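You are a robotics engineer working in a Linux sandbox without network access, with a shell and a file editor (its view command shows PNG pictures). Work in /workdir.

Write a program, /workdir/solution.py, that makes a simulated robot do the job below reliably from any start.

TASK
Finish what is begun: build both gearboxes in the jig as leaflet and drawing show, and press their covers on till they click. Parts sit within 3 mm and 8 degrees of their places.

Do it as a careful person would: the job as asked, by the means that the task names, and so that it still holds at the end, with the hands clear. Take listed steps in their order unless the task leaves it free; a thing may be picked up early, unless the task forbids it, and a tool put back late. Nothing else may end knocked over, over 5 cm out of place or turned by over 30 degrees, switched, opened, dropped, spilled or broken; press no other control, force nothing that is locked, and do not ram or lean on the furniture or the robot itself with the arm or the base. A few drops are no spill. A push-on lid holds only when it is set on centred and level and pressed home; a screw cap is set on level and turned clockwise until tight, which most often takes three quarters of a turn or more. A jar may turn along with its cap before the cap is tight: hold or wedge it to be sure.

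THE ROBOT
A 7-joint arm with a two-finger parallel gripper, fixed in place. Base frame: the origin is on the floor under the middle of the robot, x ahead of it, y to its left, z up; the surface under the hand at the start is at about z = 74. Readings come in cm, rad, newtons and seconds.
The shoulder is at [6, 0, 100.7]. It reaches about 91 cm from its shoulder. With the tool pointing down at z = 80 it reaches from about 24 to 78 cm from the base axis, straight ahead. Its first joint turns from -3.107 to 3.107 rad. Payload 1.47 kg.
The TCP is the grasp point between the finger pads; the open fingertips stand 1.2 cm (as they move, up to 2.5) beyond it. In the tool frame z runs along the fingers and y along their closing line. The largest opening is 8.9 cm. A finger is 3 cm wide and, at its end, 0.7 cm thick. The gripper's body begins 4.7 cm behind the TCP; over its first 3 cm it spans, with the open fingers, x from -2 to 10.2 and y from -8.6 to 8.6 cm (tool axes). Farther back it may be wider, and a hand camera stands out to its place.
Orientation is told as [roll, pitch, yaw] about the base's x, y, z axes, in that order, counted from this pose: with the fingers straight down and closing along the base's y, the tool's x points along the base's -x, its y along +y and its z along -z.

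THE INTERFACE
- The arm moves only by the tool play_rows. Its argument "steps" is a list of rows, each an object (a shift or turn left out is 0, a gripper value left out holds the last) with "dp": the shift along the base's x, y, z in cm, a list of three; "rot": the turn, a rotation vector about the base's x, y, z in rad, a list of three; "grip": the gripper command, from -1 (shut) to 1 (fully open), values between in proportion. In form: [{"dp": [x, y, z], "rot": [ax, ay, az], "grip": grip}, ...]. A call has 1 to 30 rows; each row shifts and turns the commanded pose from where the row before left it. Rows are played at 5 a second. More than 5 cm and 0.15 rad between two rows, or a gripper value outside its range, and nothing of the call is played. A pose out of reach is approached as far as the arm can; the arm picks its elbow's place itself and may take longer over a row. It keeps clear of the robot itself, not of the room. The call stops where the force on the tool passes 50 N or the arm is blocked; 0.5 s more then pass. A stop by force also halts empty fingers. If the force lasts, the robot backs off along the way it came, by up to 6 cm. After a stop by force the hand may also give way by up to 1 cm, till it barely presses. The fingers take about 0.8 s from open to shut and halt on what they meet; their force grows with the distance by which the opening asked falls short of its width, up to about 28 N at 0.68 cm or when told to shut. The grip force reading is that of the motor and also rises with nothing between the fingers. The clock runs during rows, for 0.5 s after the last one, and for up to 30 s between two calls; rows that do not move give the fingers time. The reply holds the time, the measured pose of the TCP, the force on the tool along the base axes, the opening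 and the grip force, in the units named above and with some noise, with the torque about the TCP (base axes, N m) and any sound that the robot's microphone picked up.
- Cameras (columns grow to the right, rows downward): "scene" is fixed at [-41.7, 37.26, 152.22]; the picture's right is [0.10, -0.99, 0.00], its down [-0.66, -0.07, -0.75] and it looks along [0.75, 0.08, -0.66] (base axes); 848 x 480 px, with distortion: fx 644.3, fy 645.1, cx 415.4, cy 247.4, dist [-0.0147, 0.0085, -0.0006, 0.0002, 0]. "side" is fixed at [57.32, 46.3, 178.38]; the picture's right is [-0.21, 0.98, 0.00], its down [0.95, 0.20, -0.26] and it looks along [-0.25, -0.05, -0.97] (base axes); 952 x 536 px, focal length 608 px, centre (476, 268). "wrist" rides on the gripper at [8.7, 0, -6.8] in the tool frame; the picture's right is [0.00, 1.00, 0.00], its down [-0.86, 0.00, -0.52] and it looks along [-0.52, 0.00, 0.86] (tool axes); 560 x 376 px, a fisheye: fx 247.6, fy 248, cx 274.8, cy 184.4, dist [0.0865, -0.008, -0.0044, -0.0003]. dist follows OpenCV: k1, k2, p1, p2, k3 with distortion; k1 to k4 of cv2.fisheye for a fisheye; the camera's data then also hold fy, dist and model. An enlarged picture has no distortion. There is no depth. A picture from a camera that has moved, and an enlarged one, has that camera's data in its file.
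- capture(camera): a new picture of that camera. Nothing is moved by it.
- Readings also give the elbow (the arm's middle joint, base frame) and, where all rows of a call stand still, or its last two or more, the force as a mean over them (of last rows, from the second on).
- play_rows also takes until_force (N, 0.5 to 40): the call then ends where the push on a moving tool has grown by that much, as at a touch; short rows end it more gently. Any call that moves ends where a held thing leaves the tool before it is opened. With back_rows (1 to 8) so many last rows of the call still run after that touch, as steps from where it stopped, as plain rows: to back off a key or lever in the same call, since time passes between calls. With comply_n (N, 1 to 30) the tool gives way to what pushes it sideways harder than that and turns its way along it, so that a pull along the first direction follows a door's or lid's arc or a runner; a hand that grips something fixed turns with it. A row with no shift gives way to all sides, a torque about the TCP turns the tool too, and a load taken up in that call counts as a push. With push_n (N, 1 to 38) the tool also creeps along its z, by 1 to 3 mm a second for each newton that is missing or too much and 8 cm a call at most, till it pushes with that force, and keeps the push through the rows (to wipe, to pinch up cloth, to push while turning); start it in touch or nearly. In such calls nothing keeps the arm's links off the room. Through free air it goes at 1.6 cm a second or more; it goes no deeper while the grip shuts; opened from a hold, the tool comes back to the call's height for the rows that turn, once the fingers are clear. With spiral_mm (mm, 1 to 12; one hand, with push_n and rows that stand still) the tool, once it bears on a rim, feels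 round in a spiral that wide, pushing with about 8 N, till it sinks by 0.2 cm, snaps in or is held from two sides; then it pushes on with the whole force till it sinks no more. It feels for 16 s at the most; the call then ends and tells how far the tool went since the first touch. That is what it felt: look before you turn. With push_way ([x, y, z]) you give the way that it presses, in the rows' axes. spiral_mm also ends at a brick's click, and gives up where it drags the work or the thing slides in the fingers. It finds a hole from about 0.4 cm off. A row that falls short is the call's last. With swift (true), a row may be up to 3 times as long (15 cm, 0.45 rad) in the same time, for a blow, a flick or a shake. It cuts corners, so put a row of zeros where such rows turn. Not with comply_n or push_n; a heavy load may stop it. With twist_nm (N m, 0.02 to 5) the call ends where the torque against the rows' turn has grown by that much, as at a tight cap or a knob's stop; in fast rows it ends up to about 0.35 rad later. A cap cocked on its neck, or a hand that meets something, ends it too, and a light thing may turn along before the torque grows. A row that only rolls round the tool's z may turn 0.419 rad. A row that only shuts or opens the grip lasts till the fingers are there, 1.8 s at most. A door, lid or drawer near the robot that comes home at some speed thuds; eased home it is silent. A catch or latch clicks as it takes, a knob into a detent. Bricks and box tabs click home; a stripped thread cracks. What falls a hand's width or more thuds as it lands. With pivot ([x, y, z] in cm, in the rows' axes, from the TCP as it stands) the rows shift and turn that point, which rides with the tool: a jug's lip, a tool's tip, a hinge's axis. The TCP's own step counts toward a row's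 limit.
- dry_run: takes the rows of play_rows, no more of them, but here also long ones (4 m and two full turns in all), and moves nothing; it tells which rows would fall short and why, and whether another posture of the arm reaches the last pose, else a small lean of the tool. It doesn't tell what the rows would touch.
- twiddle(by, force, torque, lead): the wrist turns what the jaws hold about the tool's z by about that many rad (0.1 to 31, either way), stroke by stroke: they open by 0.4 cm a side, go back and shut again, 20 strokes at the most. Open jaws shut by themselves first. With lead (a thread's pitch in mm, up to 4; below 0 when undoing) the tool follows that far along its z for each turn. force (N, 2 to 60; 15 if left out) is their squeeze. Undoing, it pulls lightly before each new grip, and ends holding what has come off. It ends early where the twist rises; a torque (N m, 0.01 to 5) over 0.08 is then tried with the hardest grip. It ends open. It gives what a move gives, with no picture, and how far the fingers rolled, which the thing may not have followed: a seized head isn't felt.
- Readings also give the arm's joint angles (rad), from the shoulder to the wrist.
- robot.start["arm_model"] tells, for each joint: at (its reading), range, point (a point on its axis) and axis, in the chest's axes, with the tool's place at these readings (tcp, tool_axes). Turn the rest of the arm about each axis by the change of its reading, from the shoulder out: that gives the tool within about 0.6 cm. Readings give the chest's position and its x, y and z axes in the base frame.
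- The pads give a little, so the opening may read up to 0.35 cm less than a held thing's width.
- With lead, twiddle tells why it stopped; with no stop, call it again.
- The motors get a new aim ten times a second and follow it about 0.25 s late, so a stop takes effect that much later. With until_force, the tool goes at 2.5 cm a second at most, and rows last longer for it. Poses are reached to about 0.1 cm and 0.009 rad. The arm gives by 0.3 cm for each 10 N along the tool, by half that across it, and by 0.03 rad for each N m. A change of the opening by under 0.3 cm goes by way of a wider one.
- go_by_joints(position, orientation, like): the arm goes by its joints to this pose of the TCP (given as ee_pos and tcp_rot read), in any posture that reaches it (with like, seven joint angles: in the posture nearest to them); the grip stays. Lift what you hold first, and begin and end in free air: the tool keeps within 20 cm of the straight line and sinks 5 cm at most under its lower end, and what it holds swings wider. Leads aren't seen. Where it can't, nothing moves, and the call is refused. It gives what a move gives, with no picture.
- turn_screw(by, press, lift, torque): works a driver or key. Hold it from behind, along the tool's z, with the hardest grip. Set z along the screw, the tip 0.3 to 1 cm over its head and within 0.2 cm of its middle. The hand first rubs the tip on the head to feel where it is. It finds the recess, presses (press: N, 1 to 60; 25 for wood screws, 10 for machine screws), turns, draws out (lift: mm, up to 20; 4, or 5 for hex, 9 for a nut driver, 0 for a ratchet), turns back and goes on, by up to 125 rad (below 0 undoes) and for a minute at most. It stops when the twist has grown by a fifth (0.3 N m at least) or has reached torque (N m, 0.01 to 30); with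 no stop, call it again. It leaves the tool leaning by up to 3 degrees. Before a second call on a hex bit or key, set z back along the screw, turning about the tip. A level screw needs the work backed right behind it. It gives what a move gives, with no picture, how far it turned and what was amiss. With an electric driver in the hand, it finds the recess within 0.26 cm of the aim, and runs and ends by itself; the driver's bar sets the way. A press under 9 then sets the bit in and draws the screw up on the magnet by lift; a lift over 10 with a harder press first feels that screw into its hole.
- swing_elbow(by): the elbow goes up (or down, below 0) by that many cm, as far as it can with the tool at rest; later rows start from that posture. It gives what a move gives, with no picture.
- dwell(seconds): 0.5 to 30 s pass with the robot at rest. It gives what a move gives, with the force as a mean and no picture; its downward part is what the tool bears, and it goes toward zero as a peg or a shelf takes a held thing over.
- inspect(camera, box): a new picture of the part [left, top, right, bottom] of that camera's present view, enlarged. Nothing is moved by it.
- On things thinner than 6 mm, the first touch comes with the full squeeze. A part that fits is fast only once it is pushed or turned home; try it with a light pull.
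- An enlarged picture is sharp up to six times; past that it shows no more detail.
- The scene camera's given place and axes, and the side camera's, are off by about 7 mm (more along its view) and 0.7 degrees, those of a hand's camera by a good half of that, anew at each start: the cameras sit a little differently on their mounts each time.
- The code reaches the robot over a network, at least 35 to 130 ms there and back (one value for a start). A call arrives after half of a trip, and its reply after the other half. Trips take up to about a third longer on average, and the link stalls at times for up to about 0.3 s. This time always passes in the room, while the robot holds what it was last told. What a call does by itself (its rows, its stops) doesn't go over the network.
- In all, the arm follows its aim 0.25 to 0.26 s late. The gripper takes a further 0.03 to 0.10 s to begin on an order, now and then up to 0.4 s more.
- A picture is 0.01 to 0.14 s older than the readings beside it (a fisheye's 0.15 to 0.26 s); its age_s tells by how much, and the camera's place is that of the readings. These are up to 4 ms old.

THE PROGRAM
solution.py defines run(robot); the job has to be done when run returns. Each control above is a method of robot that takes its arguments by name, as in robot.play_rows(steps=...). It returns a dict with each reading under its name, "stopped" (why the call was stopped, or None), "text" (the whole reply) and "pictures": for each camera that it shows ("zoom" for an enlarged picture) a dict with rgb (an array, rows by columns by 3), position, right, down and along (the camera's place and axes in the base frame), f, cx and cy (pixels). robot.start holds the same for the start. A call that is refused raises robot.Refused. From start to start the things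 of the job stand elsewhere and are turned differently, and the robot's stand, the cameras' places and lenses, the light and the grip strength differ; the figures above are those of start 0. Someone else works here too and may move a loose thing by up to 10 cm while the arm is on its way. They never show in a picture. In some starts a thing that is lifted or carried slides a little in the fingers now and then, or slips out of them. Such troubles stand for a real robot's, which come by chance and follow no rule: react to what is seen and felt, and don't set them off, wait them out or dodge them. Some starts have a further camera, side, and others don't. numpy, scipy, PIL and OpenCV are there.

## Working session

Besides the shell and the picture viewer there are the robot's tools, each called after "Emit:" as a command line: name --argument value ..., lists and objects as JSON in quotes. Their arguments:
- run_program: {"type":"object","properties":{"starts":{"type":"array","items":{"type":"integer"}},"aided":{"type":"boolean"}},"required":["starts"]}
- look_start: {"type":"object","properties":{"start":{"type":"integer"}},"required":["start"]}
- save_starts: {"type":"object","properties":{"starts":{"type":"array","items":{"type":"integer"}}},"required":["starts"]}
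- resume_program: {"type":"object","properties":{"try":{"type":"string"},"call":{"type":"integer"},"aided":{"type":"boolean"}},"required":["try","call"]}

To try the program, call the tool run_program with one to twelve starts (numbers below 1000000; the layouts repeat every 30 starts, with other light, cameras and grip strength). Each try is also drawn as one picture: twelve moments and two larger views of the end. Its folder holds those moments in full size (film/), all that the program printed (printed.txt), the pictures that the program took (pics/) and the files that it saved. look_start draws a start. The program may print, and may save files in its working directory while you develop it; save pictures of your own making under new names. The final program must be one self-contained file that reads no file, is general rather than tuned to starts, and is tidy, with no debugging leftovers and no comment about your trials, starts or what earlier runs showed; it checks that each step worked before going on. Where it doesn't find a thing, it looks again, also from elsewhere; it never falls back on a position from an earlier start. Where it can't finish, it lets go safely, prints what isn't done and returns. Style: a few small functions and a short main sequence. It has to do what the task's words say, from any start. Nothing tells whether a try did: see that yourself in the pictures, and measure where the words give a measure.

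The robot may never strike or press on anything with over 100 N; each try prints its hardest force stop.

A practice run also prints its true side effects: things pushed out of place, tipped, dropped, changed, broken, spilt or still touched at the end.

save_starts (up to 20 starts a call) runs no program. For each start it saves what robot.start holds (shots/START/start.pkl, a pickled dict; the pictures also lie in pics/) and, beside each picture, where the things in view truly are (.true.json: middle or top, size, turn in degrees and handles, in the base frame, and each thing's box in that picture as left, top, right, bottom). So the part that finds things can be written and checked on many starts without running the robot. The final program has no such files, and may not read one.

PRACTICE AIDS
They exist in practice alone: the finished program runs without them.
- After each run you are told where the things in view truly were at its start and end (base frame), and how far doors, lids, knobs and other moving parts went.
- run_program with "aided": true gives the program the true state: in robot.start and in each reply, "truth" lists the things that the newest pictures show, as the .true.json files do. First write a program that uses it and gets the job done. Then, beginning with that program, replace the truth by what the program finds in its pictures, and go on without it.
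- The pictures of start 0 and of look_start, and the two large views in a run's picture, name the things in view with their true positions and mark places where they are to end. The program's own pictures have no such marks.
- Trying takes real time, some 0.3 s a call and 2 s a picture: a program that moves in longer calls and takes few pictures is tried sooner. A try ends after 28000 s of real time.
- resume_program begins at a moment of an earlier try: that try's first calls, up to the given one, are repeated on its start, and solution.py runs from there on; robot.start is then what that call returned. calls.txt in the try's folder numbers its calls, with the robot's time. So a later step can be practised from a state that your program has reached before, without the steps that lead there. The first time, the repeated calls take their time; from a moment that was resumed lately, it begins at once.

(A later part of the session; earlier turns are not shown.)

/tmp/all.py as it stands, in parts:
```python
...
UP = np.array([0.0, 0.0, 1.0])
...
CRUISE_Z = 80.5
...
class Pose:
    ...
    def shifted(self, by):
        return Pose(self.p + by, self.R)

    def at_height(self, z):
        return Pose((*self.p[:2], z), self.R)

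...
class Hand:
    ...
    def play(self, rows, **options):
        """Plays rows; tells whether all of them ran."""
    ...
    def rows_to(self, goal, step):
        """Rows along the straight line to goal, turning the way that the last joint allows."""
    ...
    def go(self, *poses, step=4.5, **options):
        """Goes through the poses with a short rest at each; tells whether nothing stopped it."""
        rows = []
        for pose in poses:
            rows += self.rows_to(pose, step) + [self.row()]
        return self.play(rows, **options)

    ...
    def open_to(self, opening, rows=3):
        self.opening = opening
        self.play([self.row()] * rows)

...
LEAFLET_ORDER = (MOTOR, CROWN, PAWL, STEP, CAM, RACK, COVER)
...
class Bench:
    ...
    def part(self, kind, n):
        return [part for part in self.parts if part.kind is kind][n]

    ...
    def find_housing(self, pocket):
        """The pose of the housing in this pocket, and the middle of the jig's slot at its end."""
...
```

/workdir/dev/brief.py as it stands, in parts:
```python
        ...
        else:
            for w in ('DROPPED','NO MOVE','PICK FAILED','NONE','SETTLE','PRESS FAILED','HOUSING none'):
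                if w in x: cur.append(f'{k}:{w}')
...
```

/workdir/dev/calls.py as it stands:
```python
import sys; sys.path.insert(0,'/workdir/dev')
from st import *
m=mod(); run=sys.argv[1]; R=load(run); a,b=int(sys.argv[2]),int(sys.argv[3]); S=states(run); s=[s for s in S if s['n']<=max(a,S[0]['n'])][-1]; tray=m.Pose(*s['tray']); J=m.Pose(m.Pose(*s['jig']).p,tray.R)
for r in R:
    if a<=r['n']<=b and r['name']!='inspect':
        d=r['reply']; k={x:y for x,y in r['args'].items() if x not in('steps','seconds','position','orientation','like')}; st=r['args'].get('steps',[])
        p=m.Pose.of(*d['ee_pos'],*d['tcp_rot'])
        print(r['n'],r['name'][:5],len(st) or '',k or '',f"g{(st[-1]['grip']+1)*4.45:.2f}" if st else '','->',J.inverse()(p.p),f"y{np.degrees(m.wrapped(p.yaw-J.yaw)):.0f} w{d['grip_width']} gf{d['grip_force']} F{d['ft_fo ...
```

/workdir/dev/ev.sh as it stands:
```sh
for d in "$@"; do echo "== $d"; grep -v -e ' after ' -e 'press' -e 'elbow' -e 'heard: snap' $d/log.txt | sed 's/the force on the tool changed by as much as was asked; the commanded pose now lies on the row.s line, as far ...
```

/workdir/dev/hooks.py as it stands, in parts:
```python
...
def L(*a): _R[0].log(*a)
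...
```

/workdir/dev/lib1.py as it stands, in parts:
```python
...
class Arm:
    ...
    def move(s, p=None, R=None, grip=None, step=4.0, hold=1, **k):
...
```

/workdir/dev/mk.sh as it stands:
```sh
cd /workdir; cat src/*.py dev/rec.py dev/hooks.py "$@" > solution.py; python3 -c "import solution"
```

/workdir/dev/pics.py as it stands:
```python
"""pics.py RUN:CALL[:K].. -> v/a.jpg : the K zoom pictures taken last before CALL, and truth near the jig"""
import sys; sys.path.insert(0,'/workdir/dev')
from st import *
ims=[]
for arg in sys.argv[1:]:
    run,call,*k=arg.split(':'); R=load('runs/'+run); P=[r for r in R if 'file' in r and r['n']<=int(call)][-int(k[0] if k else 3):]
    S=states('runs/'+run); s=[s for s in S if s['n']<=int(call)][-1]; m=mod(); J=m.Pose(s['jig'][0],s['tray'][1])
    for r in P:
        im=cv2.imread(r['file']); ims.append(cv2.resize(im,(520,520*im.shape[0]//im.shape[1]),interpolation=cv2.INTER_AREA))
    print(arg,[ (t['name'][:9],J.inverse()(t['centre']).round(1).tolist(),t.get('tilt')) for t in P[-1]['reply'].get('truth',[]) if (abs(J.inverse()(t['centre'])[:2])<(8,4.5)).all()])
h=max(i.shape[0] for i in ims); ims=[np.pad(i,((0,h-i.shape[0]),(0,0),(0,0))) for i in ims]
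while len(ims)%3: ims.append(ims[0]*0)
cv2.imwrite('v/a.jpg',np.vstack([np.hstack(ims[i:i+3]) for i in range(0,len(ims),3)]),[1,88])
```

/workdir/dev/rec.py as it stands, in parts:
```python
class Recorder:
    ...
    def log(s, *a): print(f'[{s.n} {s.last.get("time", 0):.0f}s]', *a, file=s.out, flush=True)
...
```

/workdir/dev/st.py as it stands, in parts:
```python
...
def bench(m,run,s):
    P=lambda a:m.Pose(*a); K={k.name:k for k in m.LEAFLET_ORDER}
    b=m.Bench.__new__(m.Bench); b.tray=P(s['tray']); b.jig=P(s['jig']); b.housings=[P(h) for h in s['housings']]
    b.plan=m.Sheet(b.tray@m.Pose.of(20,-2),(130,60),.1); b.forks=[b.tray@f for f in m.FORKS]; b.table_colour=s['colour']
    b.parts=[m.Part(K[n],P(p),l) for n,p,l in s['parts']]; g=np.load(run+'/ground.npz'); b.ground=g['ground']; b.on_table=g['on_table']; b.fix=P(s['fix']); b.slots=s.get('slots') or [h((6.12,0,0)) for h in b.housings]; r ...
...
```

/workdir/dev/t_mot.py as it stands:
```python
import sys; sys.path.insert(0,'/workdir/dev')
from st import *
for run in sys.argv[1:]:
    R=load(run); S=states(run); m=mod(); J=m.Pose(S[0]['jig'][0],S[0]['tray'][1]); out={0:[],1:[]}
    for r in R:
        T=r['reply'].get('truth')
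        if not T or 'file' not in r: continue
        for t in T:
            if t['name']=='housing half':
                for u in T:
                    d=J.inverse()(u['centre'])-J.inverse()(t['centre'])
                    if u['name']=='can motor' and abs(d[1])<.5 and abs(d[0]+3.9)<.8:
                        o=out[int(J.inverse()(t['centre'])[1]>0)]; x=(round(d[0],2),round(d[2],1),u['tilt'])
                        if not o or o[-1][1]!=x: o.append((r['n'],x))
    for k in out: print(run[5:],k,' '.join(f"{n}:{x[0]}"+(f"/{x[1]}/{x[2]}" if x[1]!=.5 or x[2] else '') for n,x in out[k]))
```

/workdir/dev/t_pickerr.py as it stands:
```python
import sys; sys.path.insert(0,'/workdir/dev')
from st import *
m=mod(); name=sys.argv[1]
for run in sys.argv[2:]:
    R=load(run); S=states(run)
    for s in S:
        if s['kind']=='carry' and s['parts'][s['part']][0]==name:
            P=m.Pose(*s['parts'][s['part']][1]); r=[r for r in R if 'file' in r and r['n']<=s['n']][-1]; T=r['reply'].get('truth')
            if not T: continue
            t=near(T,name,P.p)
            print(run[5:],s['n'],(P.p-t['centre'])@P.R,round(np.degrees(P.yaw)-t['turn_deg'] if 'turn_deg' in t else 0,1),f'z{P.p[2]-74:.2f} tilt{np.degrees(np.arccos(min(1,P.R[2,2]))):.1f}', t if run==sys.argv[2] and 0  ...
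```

```bash
cd /workdir && python3 dev/brief.py runs/024_*; python3 dev/t_mot.py runs/024_*; grep -h "felt motor" runs/024_*/log.txt | awk '{printf "%s ", $NF}'; echo; grep -n "motor" runs/024_start49/log.txt; grep -h -c "" runs/024_start49/printed.txt; python3 dev/pics.py 024_start40:560 024_start49:640 | cut -c1-900
```

```text
== 024_start40 [673 1036s] end 158 Both gearboxes are built, and their covers have clicked on.
    crow0 175:hi0.16 184:sqT
== 024_start41 [666 1042s] end 158 Both gearboxes are built, and their covers have clicked on.
    cove1 664:touch
== 024_start42 [801 1245s] end 197 Both gearboxes are built, and their covers have clicked on.
    cove0 601:touch 605:touch 609:touch 613:touch 614:PRESS FAILED 614:stage | cove1 734:stage 768:DROPPED 777:ERR0.4
== 024_start43 [699 1100s] end 167 Both gearboxes are built, and their covers have clicked on.
    moto1 117:stage
== 024_start44 [726 1101s] end 172 Both gearboxes are built, and their covers have clicked on.
    cove1 724:touch
== 024_start45 [711 1090s] end 185 Both gearboxes are built, and their covers have clicked on.
    moto0 73:stage | rack1 525:stage
== 024_start46 [728 1160s] end 167 Both gearboxes are built, and their covers have clicked on.
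    moto0 73:stage | cam0 450:hi0.17 459:sqT
== 024_start47 [699 1084s] end 158 Both gearboxes are built, and their covers have clicked on.
    
== 024_start48 [711 1124s] end 169 Both gearboxes are built, and their covers have clicked on.
    moto1 113:stage 124:touch
== 024_start49 [725 1121s] end 184 Both gearboxes are built, and their covers have clicked on.
    moto0 92:touch 93:hi1.23 102:rub | crow1 222:hi0.18 231:sqT 252:hi0.15 261:sqT | cove1 704:ERR0.4
024_start40 0 96:-3.75 637:-3.82
024_start40 1 136:-3.75 395:-3.82 637:-3.75
024_start41 0 144:-3.89
024_start41 1 105:-3.82 498:-3.75 631:-3.82
024_start42 0 97:-3.82 336:-3.75 566:-3.89 656:-3.82 719:-3.75
024_start42 1 133:-3.75 378:-3.82 533:-3.75
024_start43 0 166:-3.75 401:-3.82
024_start43 1 102:-3.75 657:-3.89/0.4/1
024_start44 0 142:-3.7 434:-3.8 689:-3.7
024_start44 1 104:-3.7 622:-3.8
024_start45 0 123:-3.89 357:-3.82 510:-3.89 613:-3.82 675:-3.89
024_start45 1 161:-3.82 394:-3.75 675:-3.82
024_start46 0 164:-3.75 238:-3.82 328:-3.75
024_start46 1 128:-3.75 631:-3.82
024_start47 0 97:-3.82 595:-3.75 662:-3.82
024_start47 1 135:-3.68 403:-3.75
024_start48 0 98:-3.82 279:-3.89 603:-3.96 673:-3.82
024_start48 1 158:-3.96 239:-3.89 316:-3.96 570:-3.82 673:-3.89
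024_start49 0 152:-3.75 255:-3.89 281:-3.82 356:-3.89 594:-3.82 689:-3.89
024_start49 1 96:-3.82/0.9/16 116:-3.82 318:-3.89 627:-3.82 689:-3.75
0.58 0.58 0.58 0.56 0.61 0.58 0.57 0.59 0.58 0.59 0.58 0.59 0.59 0.58 0.6 0.6 0.57 0.59 0.58 0.56 0.54 0.58 0.59 0.54 0.54 0.6 0.6 0.6 0.59 0.58 0.59 0.58 0.55 0.59 0.59 0.59 0.59 0.57 0.58 0.59 0.59 
5:[64 100s] install motor 0
6:[73 142s]   measure motor [-1.43  9.77  0.7 ] y-173 tilt 6 like 0.68 1s err 0.2 z0.8 t0
8:[93 180s]   FELT HIGH motor 1.23
9:[102 190s]   measure motor [-3.63  2.29  2.27] y-16 tilt 89 like 0.73 9s err 0.1 z2.3 t16
12:[113 218s]   felt motor 0.57
13:[122 227s]   measure motor [-3.71  2.34  1.84] y6 tilt 89 like 0.74 9s err 0.1 z1.9 t0
15:[122 227s]   near motor [-0.01  0.   -0.01] [89. -4.  5.]
16:[122 227s] install motor 1
17:[131 248s]   measure motor [-10.91  -7.05   0.72] y16 tilt 2 like 0.65 1s err 0.1 z0.8 t0
18:[149 277s]   felt motor 0.58
19:[158 286s]   measure motor [-3.65 -2.32  1.91] y-2 tilt 7 like 0.61 1s err 0.2 z1.9 t0
21:[158 286s]   near motor [ 0.12 -0.16  0.06] [ 1. -6. -2.]
96:[624 958s]   felt motor 0.59
107:[686 1055s]   felt motor 0.59
1
024_start40:560 [('housing h', [0.1, 2.4, 1.4], 0), ('can motor', [-3.4, -2.0, 1.9], 0), ('crown whe', [-1.4, -2.0, 1.8], 90), ('stop pawl', [0.6, -2.0, 1.7], 90), ('step whee', [-0.4, -2.0, 1.8], 90), ('cam wheel', [1.6, -2.0, 1.8], 90), ('slide rac', [4.6, -2.2, 1.4], 0), ('housing h', [0.3, -2.0, 1.4], 0), ('can motor', [-3.7, 2.4, 1.9], 0), ('crown whe', [-1.6, 2.4, 1.8], 90), ('stop pawl', [0.4, 2.4, 1.7], 90), ('step whee', [-0.6, 2.4, 1.8], 90), ('cam wheel', [1.4, 2.4, 1.8], 90), ('slide rac', [4.4, 2.3, 1.4], 0)]
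024_start49:640 [('housing h', [0.0, 2.3, 1.4], 0), ('can motor', [-4.0, -2.1, 1.9], 0), ('crown whe', [-1.7, 2.3, 1.8], 90), ('stop pawl', [0.1, -2.1, 1.7], 90), ('step whee', [-0.7, 2.3, 1.8], 90), ('cam wheel', [1.3, 2.3, 1.8], 90), ('slide rac', [4.6, 2.3, 1.4], 0), ('housing h', [-0.2, -2.1, 1.4], 0), ('can motor', [-3.8, 2.3, 1.9], 0), ('crown whe', [-1.8, -2.1, 1.8], 90), ('stop pawl', [0.3, 2.3, 1.7], 90), ('step whee', [-0.9, -2.1, 1.8], 90), ('cam wheel', [1.1, -2.1, 1.8], 90), ('slide rac', [4.2, -2.1, 1.4], 0)]
```

View /workdir/v/a.jpg

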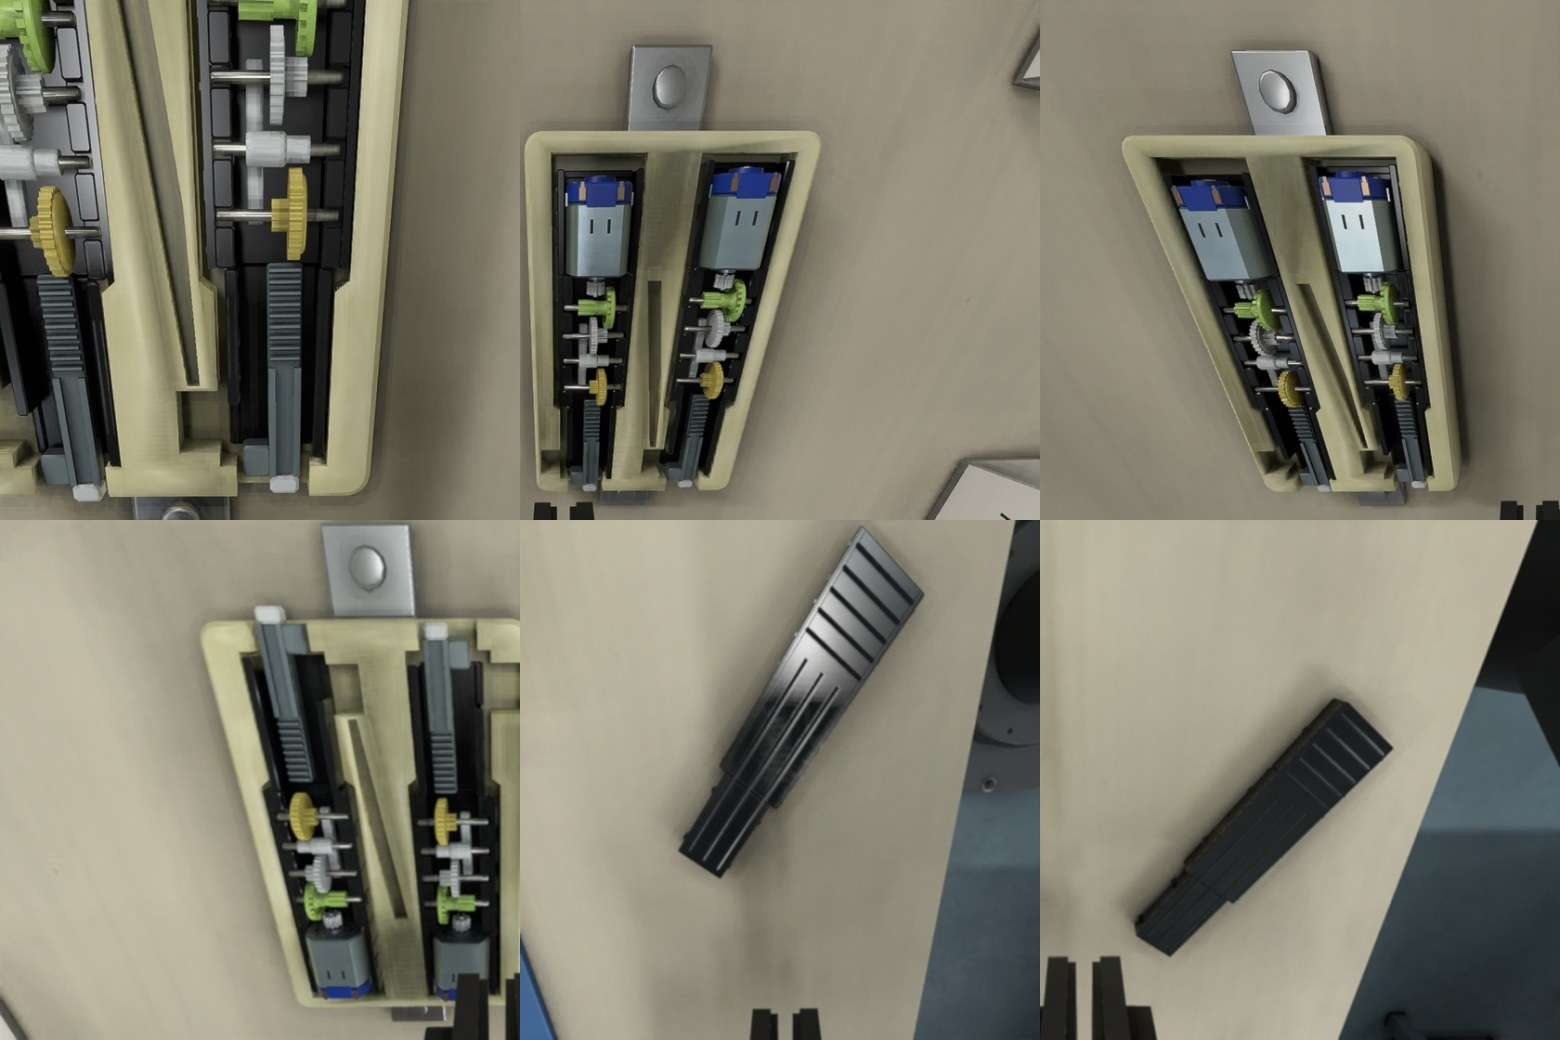

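```bash
cd /workdir && sed -n '/install cover 0/,$p' runs/024_start42/log.txt | grep -v felt | sed 's/the force on the tool changed.*got//' | cut -c1-150; python3 dev/calls.py runs/024_start42 582 615 | cut -c1-130; for s in 41 44; do tail -8 runs/024_start$s/log.txt | sed 's/the force on the tool changed.*got//'; done
```

```text
[539 815s] install cover 0
[572 861s]   housing [-0.36  2.07  0.  ] y180 0.1 err [ 0.06 -0.04]
[581 872s]   measure cover [-5.18 14.14  0.4 ] y-36 tilt 1 like 0.88 2s err 0.2 z0.5 t0
[601 913s]    # stopped in row 14:   [] [46.91, 27.17, 79.52] 0.74
[605 920s]    # stopped in row 16:   [] [44.85, 29.41, 79.52] 0.74
[609 928s]    # stopped in row 18:   [] [49.71, 24.34, 79.5] 0.68
[613 936s]    # stopped in row 21:   [] [46.96, 27.22, 79.52] 0.7
[614 937s]   PRESS FAILED []
[614 937s] STAGE cover  w 2.60 pick [-0.5   2.07  2.34] y180 [0. 0.] release [-13.35  11.59   0.35] y180 [0. 0.] tilt 0
[662 1012s]   housing [-0.37  2.05  0.  ] y-180 0.4 err [ 0.07 -0.03]
[671 1023s]   measure cover [-13.68  11.63   0.38] y180 tilt 2 like 0.87 1s err 0.2 z0.5 t0
[691 1059s]    # stopped in row 14:   ['heard: snap'] [46.93, 27.27, 79.51] 0.72
[692 1060s]   pressed ['heard: snap']
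[692 1060s] install cover 1
[725 1102s]   housing [-0.27 -2.37  0.  ] y-180 0.3 err [ 0.17 -0.06]
[734 1116s]   measure cover [-38.19  -5.07   0.45] y-106 tilt 1 like 0.87 2s err 0.2 z0.5 t0
[734 1116s] STAGE cover  w 2.60 pick [-38.13  -4.89   0.49] y74 [ 0. 15.] release [-29.26   5.92   0.54] y74 [ 0. 15.] tilt 0
[758 1158s]   measure cover [-29.42   5.78   0.41] y-106 tilt 2 like 0.86 2s err 0.2 z0.5 t0
[766 1177s]    # stopped in row 12: the held thing left the tool; the commanded pose is now the measured one  [] [54.54, 17.75, 80.49] 2.09
[768 1180s]   DROPPED cover [-29.42   5.78   0.5 ] y-106
[777 1189s]   measure cover [-25.22   5.09   0.14] y-114 tilt 6 like 0.80 13s err 0.4 z0.5 t0
[799 1242s]    # stopped in row 14:   ['heard: snap'] [49.93, 30.49, 79.5] 0.69
[800 1243s]   pressed ['heard: snap']
[801 1245s] end 197
582 play_ 12  g3.60 -> [  5.53 -14.4    6.4 ] y-35 w3.6 gf0.1 F[0.7, 1.3, -0.5] 
583 play_ 2  g3.60 -> [  5.5  -14.49   4.97] y-35 w3.6 gf0.2 F[-0.7, -0.2, -1.0] 
584 play_ 6 {'until_force': 5} g3.60 -> [  5.6  -14.49   3.09] y-35 w3.6 gf0.0 F[0.6, -1.1, -0.4] 
585 play_ 4  g3.60 -> [  5.61 -14.37   2.79] y-35 w3.6 gf0.2 F[-0.5, 0.4, -0.6] 
586 play_ 5  g2.10 -> [  5.61 -14.37   2.8 ] y-35 w2.59 gf13.9 F[0.8, 0.6, -0.4] 
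587 play_ 4  g2.10 -> [  5.6  -14.38   3.95] y-35 w2.59 gf13.8 F[-0.9, -0.6, -0.9] 
588 play_ 26  g2.10 -> [-0.04 -2.03  6.44] y-180 w2.59 gf14.2 F[0.5, 0.7, -0.8] 
589 play_ 2  g2.10 -> [-0.06 -2.04  6.04] y-180 w2.59 gf14.1 F[-0.8, 0.4, -1.0] 
590 play_ 2 {'until_force': 5} g2.10 -> [ 0.04 -2.09  5.85] y-180 w2.59 gf13.5 F[-0.5, -0.4, -0.6] 
591 play_ 4  g2.10 -> [ 0.05 -2.02  5.63] y-180 w2.59 gf13.7 F[-0.2, 0.0, -0.4] 
592 play_ 4  g2.10 -> [-0.06 -1.99  5.63] y-180 w2.59 gf14.2 F[-0.2, -0.5, -0.1] 
593 play_ 4  g2.10 -> [ 0.08 -2.05  5.66] y-180 w2.59 gf13.9 F[0.0, 0.6, 0.8] 
594 play_ 4  g2.10 -> [ 0.04 -2.07  5.6 ] y-180 w2.59 gf13.8 F[-0.4, -0.1, -0.3] 
595 play_ 7 {'until_force': 5} g2.10 -> [ 0.08 -2.03  4.87] y-180 w2.59 gf14.1 F[0.4, -0.1, 0.1] 
596 play_ 2  g2.10 -> [-0.04 -1.99  4.91] y-180 w2.59 gf13.4 F[0.6, 0.6, 1.1] 
597 play_ 3  g3.20 -> [-0.04 -2.06  4.81] y-180 w3.17 gf0.0 F[-1.1, 0.7, -0.2] 
598 play_ 4  g3.20 -> [-0.09 -2.09  6.34] y-180 w3.17 gf0.0 F[-0.5, 0.0, 0.6] 
599 play_ 4  g0.80 -> [-0.08 -2.08  7.01] y-180 w0.74 gf0.0 F[-0.1, -0.2, 0.2] 
600 play_ 2  g0.80 -> [-0.06 -2.09  6.41] y-180 w0.74 gf0.1 F[-0.8, -0.2, -0.7] 
601 play_ 21 {'until_force': 12} g0.80 -> [-0.09 -2.04  5.52] y-180 w0.74 gf0.1 F[-1.0, -0.6, 2.4] stopped in row 14: the force on
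602 play_ 2  g0.80 -> [-0.12 -2.12  6.92] y-180 w0.74 gf0.0 F[0.0, -0.3, 0.3] 
603 play_ 4  g0.80 -> [-3.06 -2.04  6.88] y-180 w0.74 gf0.0 F[0.3, -0.7, 0.6] 
604 play_ 2  g0.80 -> [-3.13 -2.07  6.27] y-180 w0.74 gf0.1 F[0.0, 0.2, 0.2] 
605 play_ 21 {'until_force': 20} g0.80 -> [-3.13 -1.91  5.52] y-180 w0.74 gf0.1 F[-0.3, 0.7, 2.0] stopped in row 16: the force on 
606 play_ 2  g0.80 -> [-3.1  -2.2   6.91] y180 w0.74 gf0.0 F[-1.0, 0.2, -0.2] 
607 play_ 5  g0.80 -> [ 3.83 -2.19  6.89] y180 w0.74 gf0.0 F[-0.1, 1.0, -0.6] 
608 play_ 2  g0.80 -> [ 3.83 -2.3   6.3 ] y180 w0.74 gf0.1 F[-0.5, -0.1, 0.1] 
609 play_ 21 {'until_force': 20} g0.80 -> [ 3.89 -2.06  5.5 ] y-180 w0.68 gf0.1 F[0.0, -0.5, 2.3] stopped in row 18: the force on 
610 play_ 2  g0.80 -> [ 3.79 -2.19  6.99] y180 w0.69 gf0.2 F[0.0, -0.1, 0.3] 
611 play_ 4  g0.80 -> [-0.28 -2.19  6.99] y180 w0.69 gf0.1 F[0.3, 0.2, -0.2] 
612 play_ 2  g0.80 -> [-0.25 -2.23  6.32] y180 w0.69 gf0.1 F[0.9, -0.3, -0.2] 
613 play_ 21 {'until_force': 30} g0.80 -> [-0.09 -1.97  5.52] y180 w0.7 gf0.0 F[-1.7, -1.1, 4.0] stopped in row 21: the force on t
614 play_ 2  g0.80 -> [-0.14 -2.11  6.78] y180 w0.71 gf0.0 F[0.5, 0.1, 0.3] 
615 play_ 30  g3.60 -> [ 0.47 -2.13  9.3 ] y-0 w3.57 gf0.1 F[-0.1, 0.2, 0.2] 
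[628 974s]    # stopped in row 2: the held thing left the tool; the commanded pose is now the measured one  [] [37.2, 29.62, 79.92] 0.37
[628 974s]   felt motor 0.59
[637 984s]   housing [ 0.18 -2.04  0.  ] y0 0.1 err [ 0.08 -0.09]
[646 998s]   measure cover [9.4  8.84 0.25] y-155 tilt 12 like 0.85 2s err 0.3 z0.5 t0
[658 1029s]    # None  ['heard: snap'] [39.77, 27.24, 78.82] 2.59
[664 1039s]    # stopped in row 14:   [] [39.79, 27.35, 79.49] 0.68
[665 1040s]   pressed ['heard: snap']
[666 1042s] end 158
[686 1021s]    # stopped in row 2: the held thing left the tool; the commanded pose is now the measured one  [] [42.36, -0.15, 80.82] 0.37
[686 1021s]   felt motor 0.54
[695 1030s]   housing [ 0.17 -2.03  0.  ] y0 0.1 err [ 0.01 -0.04]
[704 1043s]   measure cover [ 31.02 -11.04   0.18] y-131 tilt 16 like 0.87 15s err 0.3 z0.5 t0
[718 1089s]    # None  ['heard: snap'] [42.47, -3.7, 78.85] 2.61
[724 1098s]    # stopped in row 12:   [] [42.53, -3.62, 79.49] 0.8
[725 1100s]   pressed ['heard: snap']
[726 1101s] end 172
```

```bash
cd /workdir && python3 - <<'E'
import re,glob,numpy as np
H=[];A=[]
for f in glob.glob('runs/02[24]_*/log.txt'):
    cov=False
    for l in open(f):
        if 'install' in l: cov='cover' in l
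        m=re.search(r'housing .*err \[ *(\S+) +(\S+) *\]',l)
        if m: (H if cov else A).append([float(m[1]),float(m[2])])
print(np.mean(H,0),np.std(H,0),len(H),np.mean(A,0),np.std(A,0),len(A))
print(np.sort(np.array(H)[:,0]))
E
python3 dev/t_pickerr.py cover runs/024_* | cut -c1-50
```

```text
[ 0.02026316 -0.01605263] [0.05975771 0.06098056] 38 [ 0.01962712 -0.01013559] [0.05524856 0.05866291] 295
[-0.09 -0.09 -0.06 -0.05 -0.05 -0.04 -0.04 -0.04 -0.04 -0.03 -0.02 -0.02
 -0.02 -0.01 -0.01 -0.    0.01  0.01  0.02  0.02  0.03  0.03  0.04  0.05
  0.05  0.05  0.06  0.07  0.07  0.07  0.08  0.08  0.08  0.08  0.09  0.09
  0.13  0.17]
024_start40 588 [ 0.03 -0.08  0.  ] 0 z0.50 tilt0.
024_start40 652 [ 0. -0.  0.] 0 z0.50 tilt0.0 
024_start41 583 [ 0.05 -0.01  0.  ] 0 z0.50 tilt0.
024_start41 646 [0.05 0.1  0.  ] 0 z0.50 tilt0.0 
024_start42 581 [-0.13  0.03  0.  ] 0 z0.50 tilt0.
024_start42 614 [-4.74 11.98  2.04] 0 z2.54 tilt0.
024_start42 671 [ 0.14 -0.03  0.  ] 0 z0.50 tilt0.
024_start42 734 [-0.02 -0.13  0.  ] 0 z0.50 tilt0.
024_start42 758 [-0.09 -0.09  0.  ] 0 z0.50 tilt0.
024_start42 777 [-0.05  0.02  0.  ] 0 z0.50 tilt0.
024_start43 609 [-0.    0.05  0.  ] 0 z0.50 tilt0.
024_start43 672 [-0.02  0.04  0.  ] 0 z0.50 tilt0.
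024_start44 637 [-0.02 -0.06  0.  ] 0 z0.50 tilt0.
024_start44 704 [0.04 0.   0.  ] 0 z0.50 tilt0.0 
024_start45 628 [ 0.03 -0.12  0.  ] 0 z0.50 tilt0.
024_start45 690 [ 0.08 -0.04  0.  ] 0 z0.50 tilt0.
024_start46 646 [-0.06 -0.09  0.  ] 0 z0.50 tilt0.
024_start46 708 [ 0.   -0.06  0.  ] 0 z0.50 tilt0.
024_start47 610 [-0.09  0.08  0.  ] 0 z0.50 tilt0.
024_start47 677 [0.08 0.01 0.  ] 0 z0.50 tilt0.0 
024_start48 618 [-0.08  0.03  0.  ] 0 z0.50 tilt0.
024_start48 688 [-0.04 -0.03  0.  ] 0 z0.50 tilt0.
024_start49 642 [-0.06 -0.01  0.  ] 0 z0.50 tilt0.
024_start49 704 [-0.01 -0.08  0.  ] 0 z0.50 tilt0.
```

```bash
cd /workdir && cat > dev/exp_fall.py <<'E'

_rng = [None]; _dropped = set()
_pick0 = pick
_cur = [None]
def pick(bench, move, height):
    r = _pick0(bench, move, height); part = _cur[0]; hand = bench.hand
    if _rng[0] is None: _rng[0] = np.random.default_rng(int(abs(bench.tray.p[0]) * 1e5) % 100000)
    if r is not None and id(part) not in _dropped and part.kind in _KINDS:
        _dropped.add(id(part)); g = _rng[0]
        way = (move.release.p - move.pick.p) * (1, 1, 0); way /= np.linalg.norm(way)
        hand.go(hand.aim.shifted(1.2 * UP), step=0.5)
        up = hand.aim.at_height(g.uniform(hand.aim.p[2] + 0.5, CRUISE_Z)); d = g.uniform(0, 5)
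        rows = hand.rows_to(up, 4.5) + hand.rows_to(up.shifted(way * d), 1.0)
        hand.opening = move.width + 0.6
        rows += hand.rows_to(up.shifted(way * (d + 3)), 1.0)
        hand.play(rows); hand.open_to(max(0, move.width - 0.5)); L('  FALL', part.kind.name)
    return r
_carry0 = carry
def carry(b, part, move, to_seat):
    _cur[0] = part; _carry0(b, part, move, to_seat)
def _soft(f):
    def g(b, part, n):
        try: f(b, part, n)
        except Trouble as t: L('  GAVE UP', t); print('gave up', t)
    return g
install, close = _soft(install), _soft(close)
def recheck(bench, n): bench.housings[n], _ = bench.find_housing(bench.housings[n])
ATTEMPTS = 9
_KINDS = LEAFLET_ORDER
E
sed -i "s/'PRESS FAILED','HOUSING none'/'PRESS FAILED','HOUSING none','GAVE UP'/" dev/brief.py; sed -i "s/for w in ('DROPPED','NO MOVE'/for w in ('DROPPED'*0 or 'zzz','NO MOVE'/" dev/brief.py; bash dev/mk.sh dev/exp_fall.py
```

```text
(no output)
```

Emit:
run_program --starts '[50,51,52,53,54,55]' --aided true

```text
start 50: the program ran to its end; ended at 2772 s after 1518 calls; force stops 0; side effects: none; picture: runs/025_start50/film.png
truly, at the start (base frame, cm): housing half middle [46.8, -19.1, 75.4], turned -90.0 degrees; can motor middle [34.2, -9.0, 74.8], turned 92.0 degrees; crown wheel middle [50.6, 8.9, 75.6], turned -90.0 degrees; stop pawl middle [50.6, 4.5, 75.5], turned -90.0 degrees; step wheel middle [50.6, 0.1, 75.6], turned -90.0 degrees; cam wheel middle [50.6, -4.3, 75.6], turned -90.0 degrees; slide rack middle [33.1, -31.0, 74.3], turned 14.0 degrees; housing half middle [42.4, -19.1, 75.4], turned -90.0 degrees; can motor middle [31.2, 15.7, 74.8], turned 98.0 degrees; crown wheel middle [45.6, 8.9, 75.6], turned -90.0 degrees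; stop pawl middle [45.6, 4.5, 75.5], turned -90.0 degrees; step wheel middle [45.6, 0.1, 75.6], turned -90.0 degrees; cam wheel middle [45.6, -4.3, 75.6], turned -90.0 degrees; slide rack middle [53.6, -18.8, 74.3], turned 92.0 degrees; housing cover middle [32.4, -21.3, 74.5], turned 158.0 degrees; housing cover middle [34.6, -39.7, 74.5], turned 76.0 degrees
truly, at the end (base frame, cm): housing half middle [46.6, -19.3, 75.4], turned -90.0 degrees; can motor middle [42.5, -15.3, 76.0], turned -90.0 degrees; crown wheel middle [46.7, -17.6, 75.8], turned -90.0 degrees; stop pawl middle [42.4, -19.5, 75.7], turned -90.0 degrees; slide rack middle [42.4, -23.7, 75.4], turned -90.0 degrees; housing half middle [42.4, -19.3, 75.4], turned -90.0 degrees; crown wheel middle [42.5, -17.6, 75.8], turned -91.0 degrees; stop pawl middle [46.6, -19.6, 75.7], turned -90.0 degrees; slide rack middle [46.7, -24.1, 75.4], turned -89.0 degrees; housing cover middle [42.4, -19.3, 76.5], turned -90.0 degrees; housing cover middle [46.6, -19.3, 76.5], turned -91.0 degrees; gearbox leaflet middle [69.4, 4.1, 87.3], turned -85.0 degrees; gearbox drawing middle [70.0, -45.5, 87.3], turned -96.0 degrees
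Both gearboxes are built, and their covers have clicked on.

start 51: the program ran to its end; ended at 2563 s after 1367 calls; force stops 0; side effects: none; picture: runs/025_start51/film.png
truly, at the start (base frame, cm): housing half middle [53.6, 40.8, 75.4], turned -45.0 degrees; can motor middle [41.7, 36.4, 74.8], turned 23.0 degrees; crown wheel middle [36.6, 63.3, 75.6], turned -45.0 degrees; stop pawl middle [39.7, 60.2, 75.5], turned -45.0 degrees; step wheel middle [42.8, 57.1, 75.6], turned -45.0 degrees; cam wheel middle [45.9, 53.9, 75.6], turned -45.0 degrees; slide rack middle [54.0, 21.7, 74.3], turned 13.0 degrees; housing half middle [50.5, 37.7, 75.4], turned -45.0 degrees; can motor middle [27.8, 50.3, 74.8], turned 2.0 degrees; crown wheel middle [33.0, 59.7, 75.6], turned -45.0 degrees; stop pawl middle [36.1, 56.6, 75.5], turned -45.0 degrees; step wheel middle [39.3, 53.5, 75.6], turned -45.0 degrees; cam wheel middle [42.4, 50.4, 75.6], turned -45.0 degrees; slide rack middle [44.1, 31.0, 74.3], turned 147.0 degrees; housing cover middle [64.5, 12.3, 74.5], turned -137.0 degrees; housing cover middle [68.3, 32.0, 74.5], turned -101.0 degrees
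truly, at the end (base frame, cm): housing half middle [53.6, 40.7, 75.4], turned -45.0 degrees; can motor middle [48.0, 40.3, 75.9], turned -46.0 degrees; crown wheel middle [52.5, 41.9, 75.8], turned -45.0 degrees; stop pawl middle [53.9, 40.5, 75.7], turned -45.0 degrees; step wheel middle [53.1, 41.2, 75.8], turned 135.0 degrees; cam wheel middle [51.6, 36.7, 75.8], turned 136.0 degrees; slide rack middle [56.7, 37.6, 75.4], turned -45.0 degrees; housing half middle [50.6, 37.6, 75.4], turned -45.0 degrees; can motor middle [51.0, 43.4, 75.9], turned -46.0 degrees; crown wheel middle [49.4, 38.7, 75.8], turned -45.0 degrees; stop pawl middle [50.9, 37.4, 75.7], turned -45.0 degrees; step wheel middle [50.1, 38.1, 75.8], turned 135.0 degrees; cam wheel middle [54.5, 39.8, 75.8], turned 135.0 degrees; slide rack middle [53.8, 34.4, 75.4], turned -45.0 degrees; housing cover middle [50.6, 37.6, 76.5], turned -45.0 degrees; housing cover middle [53.6, 40.7, 76.5], turned -45.0 degrees
Both gearboxes are built, and their covers have clicked on.

start 52: the program ran to its end; ended at 3023 s after 1577 calls; force stops 0; side effects: none; picture: runs/025_start52/film.png
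truly, at the start (base frame, cm): housing half middle [43.0, 44.3, 75.4], turned -45.0 degrees; can motor middle [18.9, 78.0, 74.8], turned -81.0 degrees; crown wheel middle [26.0, 66.8, 75.6], turned -45.0 degrees; stop pawl middle [29.1, 63.7, 75.5], turned -45.0 degrees; step wheel middle [32.2, 60.6, 75.6], turned -45.0 degrees; cam wheel middle [35.3, 57.5, 75.6], turned -45.0 degrees; slide rack middle [44.6, 56.1, 74.3], turned 134.0 degrees; housing half middle [39.9, 41.2, 75.4], turned -45.0 degrees; can motor middle [51.7, 32.2, 74.8], turned 122.0 degrees; crown wheel middle [22.4, 63.3, 75.6], turned -45.0 degrees; stop pawl middle [25.5, 60.2, 75.5], turned -45.0 degrees; step wheel middle [28.6, 57.1, 75.6], turned -45.0 degrees; cam wheel middle [31.8, 53.9, 75.6], turned -45.0 degrees; slide rack middle [51.1, 48.4, 74.3], turned -111.0 degrees; housing cover middle [69.2, 25.1, 74.5], turned 82.0 degrees; housing cover middle [38.7, 30.3, 74.5], turned 152.0 degrees
truly, at the end (base frame, cm): housing half middle [43.1, 44.1, 75.4], turned -45.0 degrees; can motor middle [40.5, 46.8, 75.9], turned -45.0 degrees; crown wheel middle [38.9, 42.2, 75.8], turned -45.0 degrees; stop pawl middle [40.3, 40.8, 75.7], turned -45.0 degrees; step wheel middle [39.5, 41.5, 75.8], turned -45.0 degrees; cam wheel middle [41.0, 40.1, 75.8], turned 135.0 degrees; slide rack middle [46.4, 40.8, 75.4], turned -43.0 degrees; housing half middle [40.0, 41.0, 75.4], turned -45.0 degrees; can motor middle [37.3, 43.6, 75.9], turned -45.0 degrees; crown wheel middle [42.0, 45.3, 75.8], turned -45.0 degrees; stop pawl middle [43.4, 44.0, 75.7], turned -45.0 degrees; step wheel middle [42.6, 44.6, 75.8], turned -45.0 degrees; cam wheel middle [44.0, 43.2, 75.8], turned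 -45.0 degrees; slide rack middle [43.2, 37.8, 75.4], turned -44.0 degrees; housing cover middle [40.0, 41.0, 76.5], turned -45.0 degrees; housing cover middle [43.1, 44.1, 76.5], turned -45.0 degrees
Both gearboxes are built, and their covers have clicked on.

start 53: the program ran to its end; ended at 3182 s after 1744 calls; force stops 0; side effects: none; picture: runs/025_start53/film.png
truly, at the start (base frame, cm): housing half middle [39.5, 33.7, 75.4], turned -45.0 degrees; can motor middle [30.6, 24.2, 74.8], turned 128.0 degrees; crown wheel middle [22.4, 56.2, 75.6], turned -45.0 degrees; stop pawl middle [25.5, 53.1, 75.5], turned -45.0 degrees; step wheel middle [28.6, 50.0, 75.6], turned -45.0 degrees; cam wheel middle [31.8, 46.9, 75.6], turned -45.0 degrees; slide rack middle [30.9, 15.6, 74.3], turned 114.0 degrees; housing half middle [36.4, 30.6, 75.4], turned -45.0 degrees; can motor middle [46.6, 36.2, 74.8], turned 44.0 degrees; crown wheel middle [18.9, 52.7, 75.6], turned -45.0 degrees; stop pawl middle [22.0, 49.6, 75.5], turned -45.0 degrees; step wheel middle [25.1, 46.5, 75.6], turned -45.0 degrees; cam wheel middle [28.2, 43.3, 75.6], turned -45.0 degrees; slide rack middle [44.9, 20.9, 74.3], turned 35.0 degrees; housing cover middle [60.4, 4.4, 74.5], turned -128.0 degrees; housing cover middle [59.7, 25.8, 74.5], turned -55.0 degrees
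truly, at the end (base frame, cm): housing half middle [39.6, 33.8, 75.4], turned -45.0 degrees; can motor middle [33.9, 33.2, 75.9], turned -46.0 degrees; crown wheel middle [38.4, 35.0, 75.8], turned 135.0 degrees; stop pawl middle [39.7, 33.5, 75.7], turned -45.0 degrees; step wheel middle [39.0, 34.2, 75.8], turned 135.0 degrees; cam wheel middle [37.5, 29.6, 75.8], turned 135.0 degrees; slide rack middle [39.7, 27.3, 75.4], turned -46.0 degrees; housing half middle [36.6, 30.5, 75.4], turned -45.0 degrees; can motor middle [36.9, 36.5, 75.9], turned -45.0 degrees; crown wheel middle [35.4, 31.7, 75.8], turned 135.0 degrees; stop pawl middle [36.8, 30.3, 75.7], turned -45.0 degrees; step wheel middle [36.1, 31.0, 75.8], turned 135.0 degrees; cam wheel middle [40.5, 32.8, 75.8], turned 135.0 degrees; slide rack middle [42.5, 30.6, 75.4], turned -45.0 degrees; housing cover middle [39.6, 33.8, 76.5], turned -45.0 degrees; housing cover middle [36.6, 30.5, 76.5], turned -45.0 degrees
Both gearboxes are built, and their covers have clicked on.

start 54: the program ran to its end; ended at 2921 s after 1623 calls; force stops 1, the hardest at 54 N; side effects: none; picture: runs/025_start54/film.png
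truly, at the start (base frame, cm): housing half middle [57.2, 30.2, 75.4], turned -45.0 degrees; can motor middle [43.7, 28.6, 74.8], turned -2.0 degrees; crown wheel middle [40.1, 52.7, 75.6], turned -45.0 degrees; stop pawl middle [43.2, 49.6, 75.5], turned -45.0 degrees; step wheel middle [46.3, 46.4, 75.6], turned -45.0 degrees; cam wheel middle [49.4, 43.3, 75.6], turned -45.0 degrees; slide rack middle [58.0, 1.9, 74.3], turned -81.0 degrees; housing half middle [54.0, 27.0, 75.4], turned -45.0 degrees; can motor middle [56.3, 43.2, 74.8], turned -134.0 degrees; crown wheel middle [36.6, 49.1, 75.6], turned -45.0 degrees; stop pawl middle [39.7, 46.0, 75.5], turned -45.0 degrees; step wheel middle [42.8, 42.9, 75.6], turned -45.0 degrees; cam wheel middle [45.9, 39.8, 75.6], turned -45.0 degrees; slide rack middle [74.6, 7.7, 74.3], turned 118.0 degrees; housing cover middle [60.2, 14.1, 74.5], turned -135.0 degrees; housing cover middle [47.8, 16.8, 74.5], turned -99.0 degrees
truly, at the end (base frame, cm): housing half middle [57.3, 30.0, 75.4], turned -45.0 degrees; can motor middle [54.6, 32.6, 75.9], turned -46.0 degrees; crown wheel middle [52.8, 28.3, 75.8], turned 136.0 degrees; stop pawl middle [57.5, 29.7, 75.7], turned -45.0 degrees; step wheel middle [53.5, 27.7, 75.8], turned 136.0 degrees; cam wheel middle [58.2, 29.0, 75.8], turned -45.0 degrees; slide rack middle [57.5, 23.7, 75.4], turned -43.0 degrees; housing half middle [54.0, 27.2, 75.4], turned -44.0 degrees; can motor middle [51.3, 29.9, 75.9], turned -45.0 degrees; crown wheel middle [56.1, 31.1, 75.8], turned 135.0 degrees; stop pawl middle [54.2, 27.0, 75.7], turned -44.0 degrees; step wheel middle [56.8, 30.4, 75.8], turned 135.0 degrees; cam wheel middle [54.9, 26.3, 75.8], turned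 -44.0 degrees; slide rack middle [60.4, 26.7, 75.4], turned -45.0 degrees; housing cover middle [57.3, 30.0, 76.5], turned -45.0 degrees; housing cover middle [54.0, 27.2, 76.5], turned -45.0 degrees
Both gearboxes are built, and their covers have clicked on.

start 55: the program ran to its end; ended at 2644 s after 1519 calls; force stops 0; side effects: none; picture: runs/025_start55/film.png
truly, at the start (base frame, cm): housing half middle [46.8, -4.1, 75.4], turned -90.0 degrees; can motor middle [39.9, 6.8, 74.8], turned 116.0 degrees; crown wheel middle [50.6, 23.9, 75.6], turned -90.0 degrees; stop pawl middle [50.6, 19.5, 75.5], turned -90.0 degrees; step wheel middle [50.6, 15.1, 75.6], turned -90.0 degrees; cam wheel middle [50.6, 10.7, 75.6], turned -90.0 degrees; slide rack middle [52.5, -4.0, 74.3], turned -36.0 degrees; housing half middle [42.4, -4.1, 75.4], turned -90.0 degrees; can motor middle [30.8, 21.8, 74.8], turned -109.0 degrees; crown wheel middle [45.6, 23.9, 75.6], turned -90.0 degrees; stop pawl middle [45.6, 19.5, 75.5], turned -90.0 degrees; step wheel middle [45.6, 15.1, 75.6], turned -90.0 degrees; cam wheel middle [45.6, 10.7, 75.6], turned -90.0 degrees; slide rack middle [36.3, -9.3, 74.3], turned 96.0 degrees; housing cover middle [48.5, -32.9, 74.5], turned 49.0 degrees; housing cover middle [36.1, -24.5, 74.5], turned -95.0 degrees
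truly, at the end (base frame, cm): housing half middle [46.8, -4.3, 75.4], turned -90.0 degrees; can motor middle [46.8, -0.4, 75.8], turned -90.0 degrees; crown wheel middle [46.8, -2.6, 75.8], turned 89.0 degrees; stop pawl middle [42.2, -4.5, 75.7], turned -90.0 degrees; step wheel middle [46.9, -3.5, 75.8], turned 90.0 degrees; cam wheel middle [42.3, -5.5, 75.8], turned -88.0 degrees; slide rack middle [46.9, -8.6, 75.4], turned -90.0 degrees; housing half middle [42.3, -4.2, 75.4], turned -90.0 degrees; can motor middle [42.3, -0.4, 75.9], turned -91.0 degrees; crown wheel middle [42.3, -2.6, 75.8], turned 90.0 degrees; stop pawl middle [46.9, -4.5, 75.7], turned -90.0 degrees; step wheel middle [42.3, -3.5, 75.8], turned 90.0 degrees; cam wheel middle [46.8, -5.6, 75.8], turned -89.0 degrees; slide rack middle [42.2, -8.7, 75.4], turned -89.0 degrees; housing cover middle [46.8, -4.3, 76.5], turned -90.0 degrees; housing cover middle [42.3, -4.2, 76.5], turned -91.0 degrees
Both gearboxes are built, and their covers have clicked on.
```

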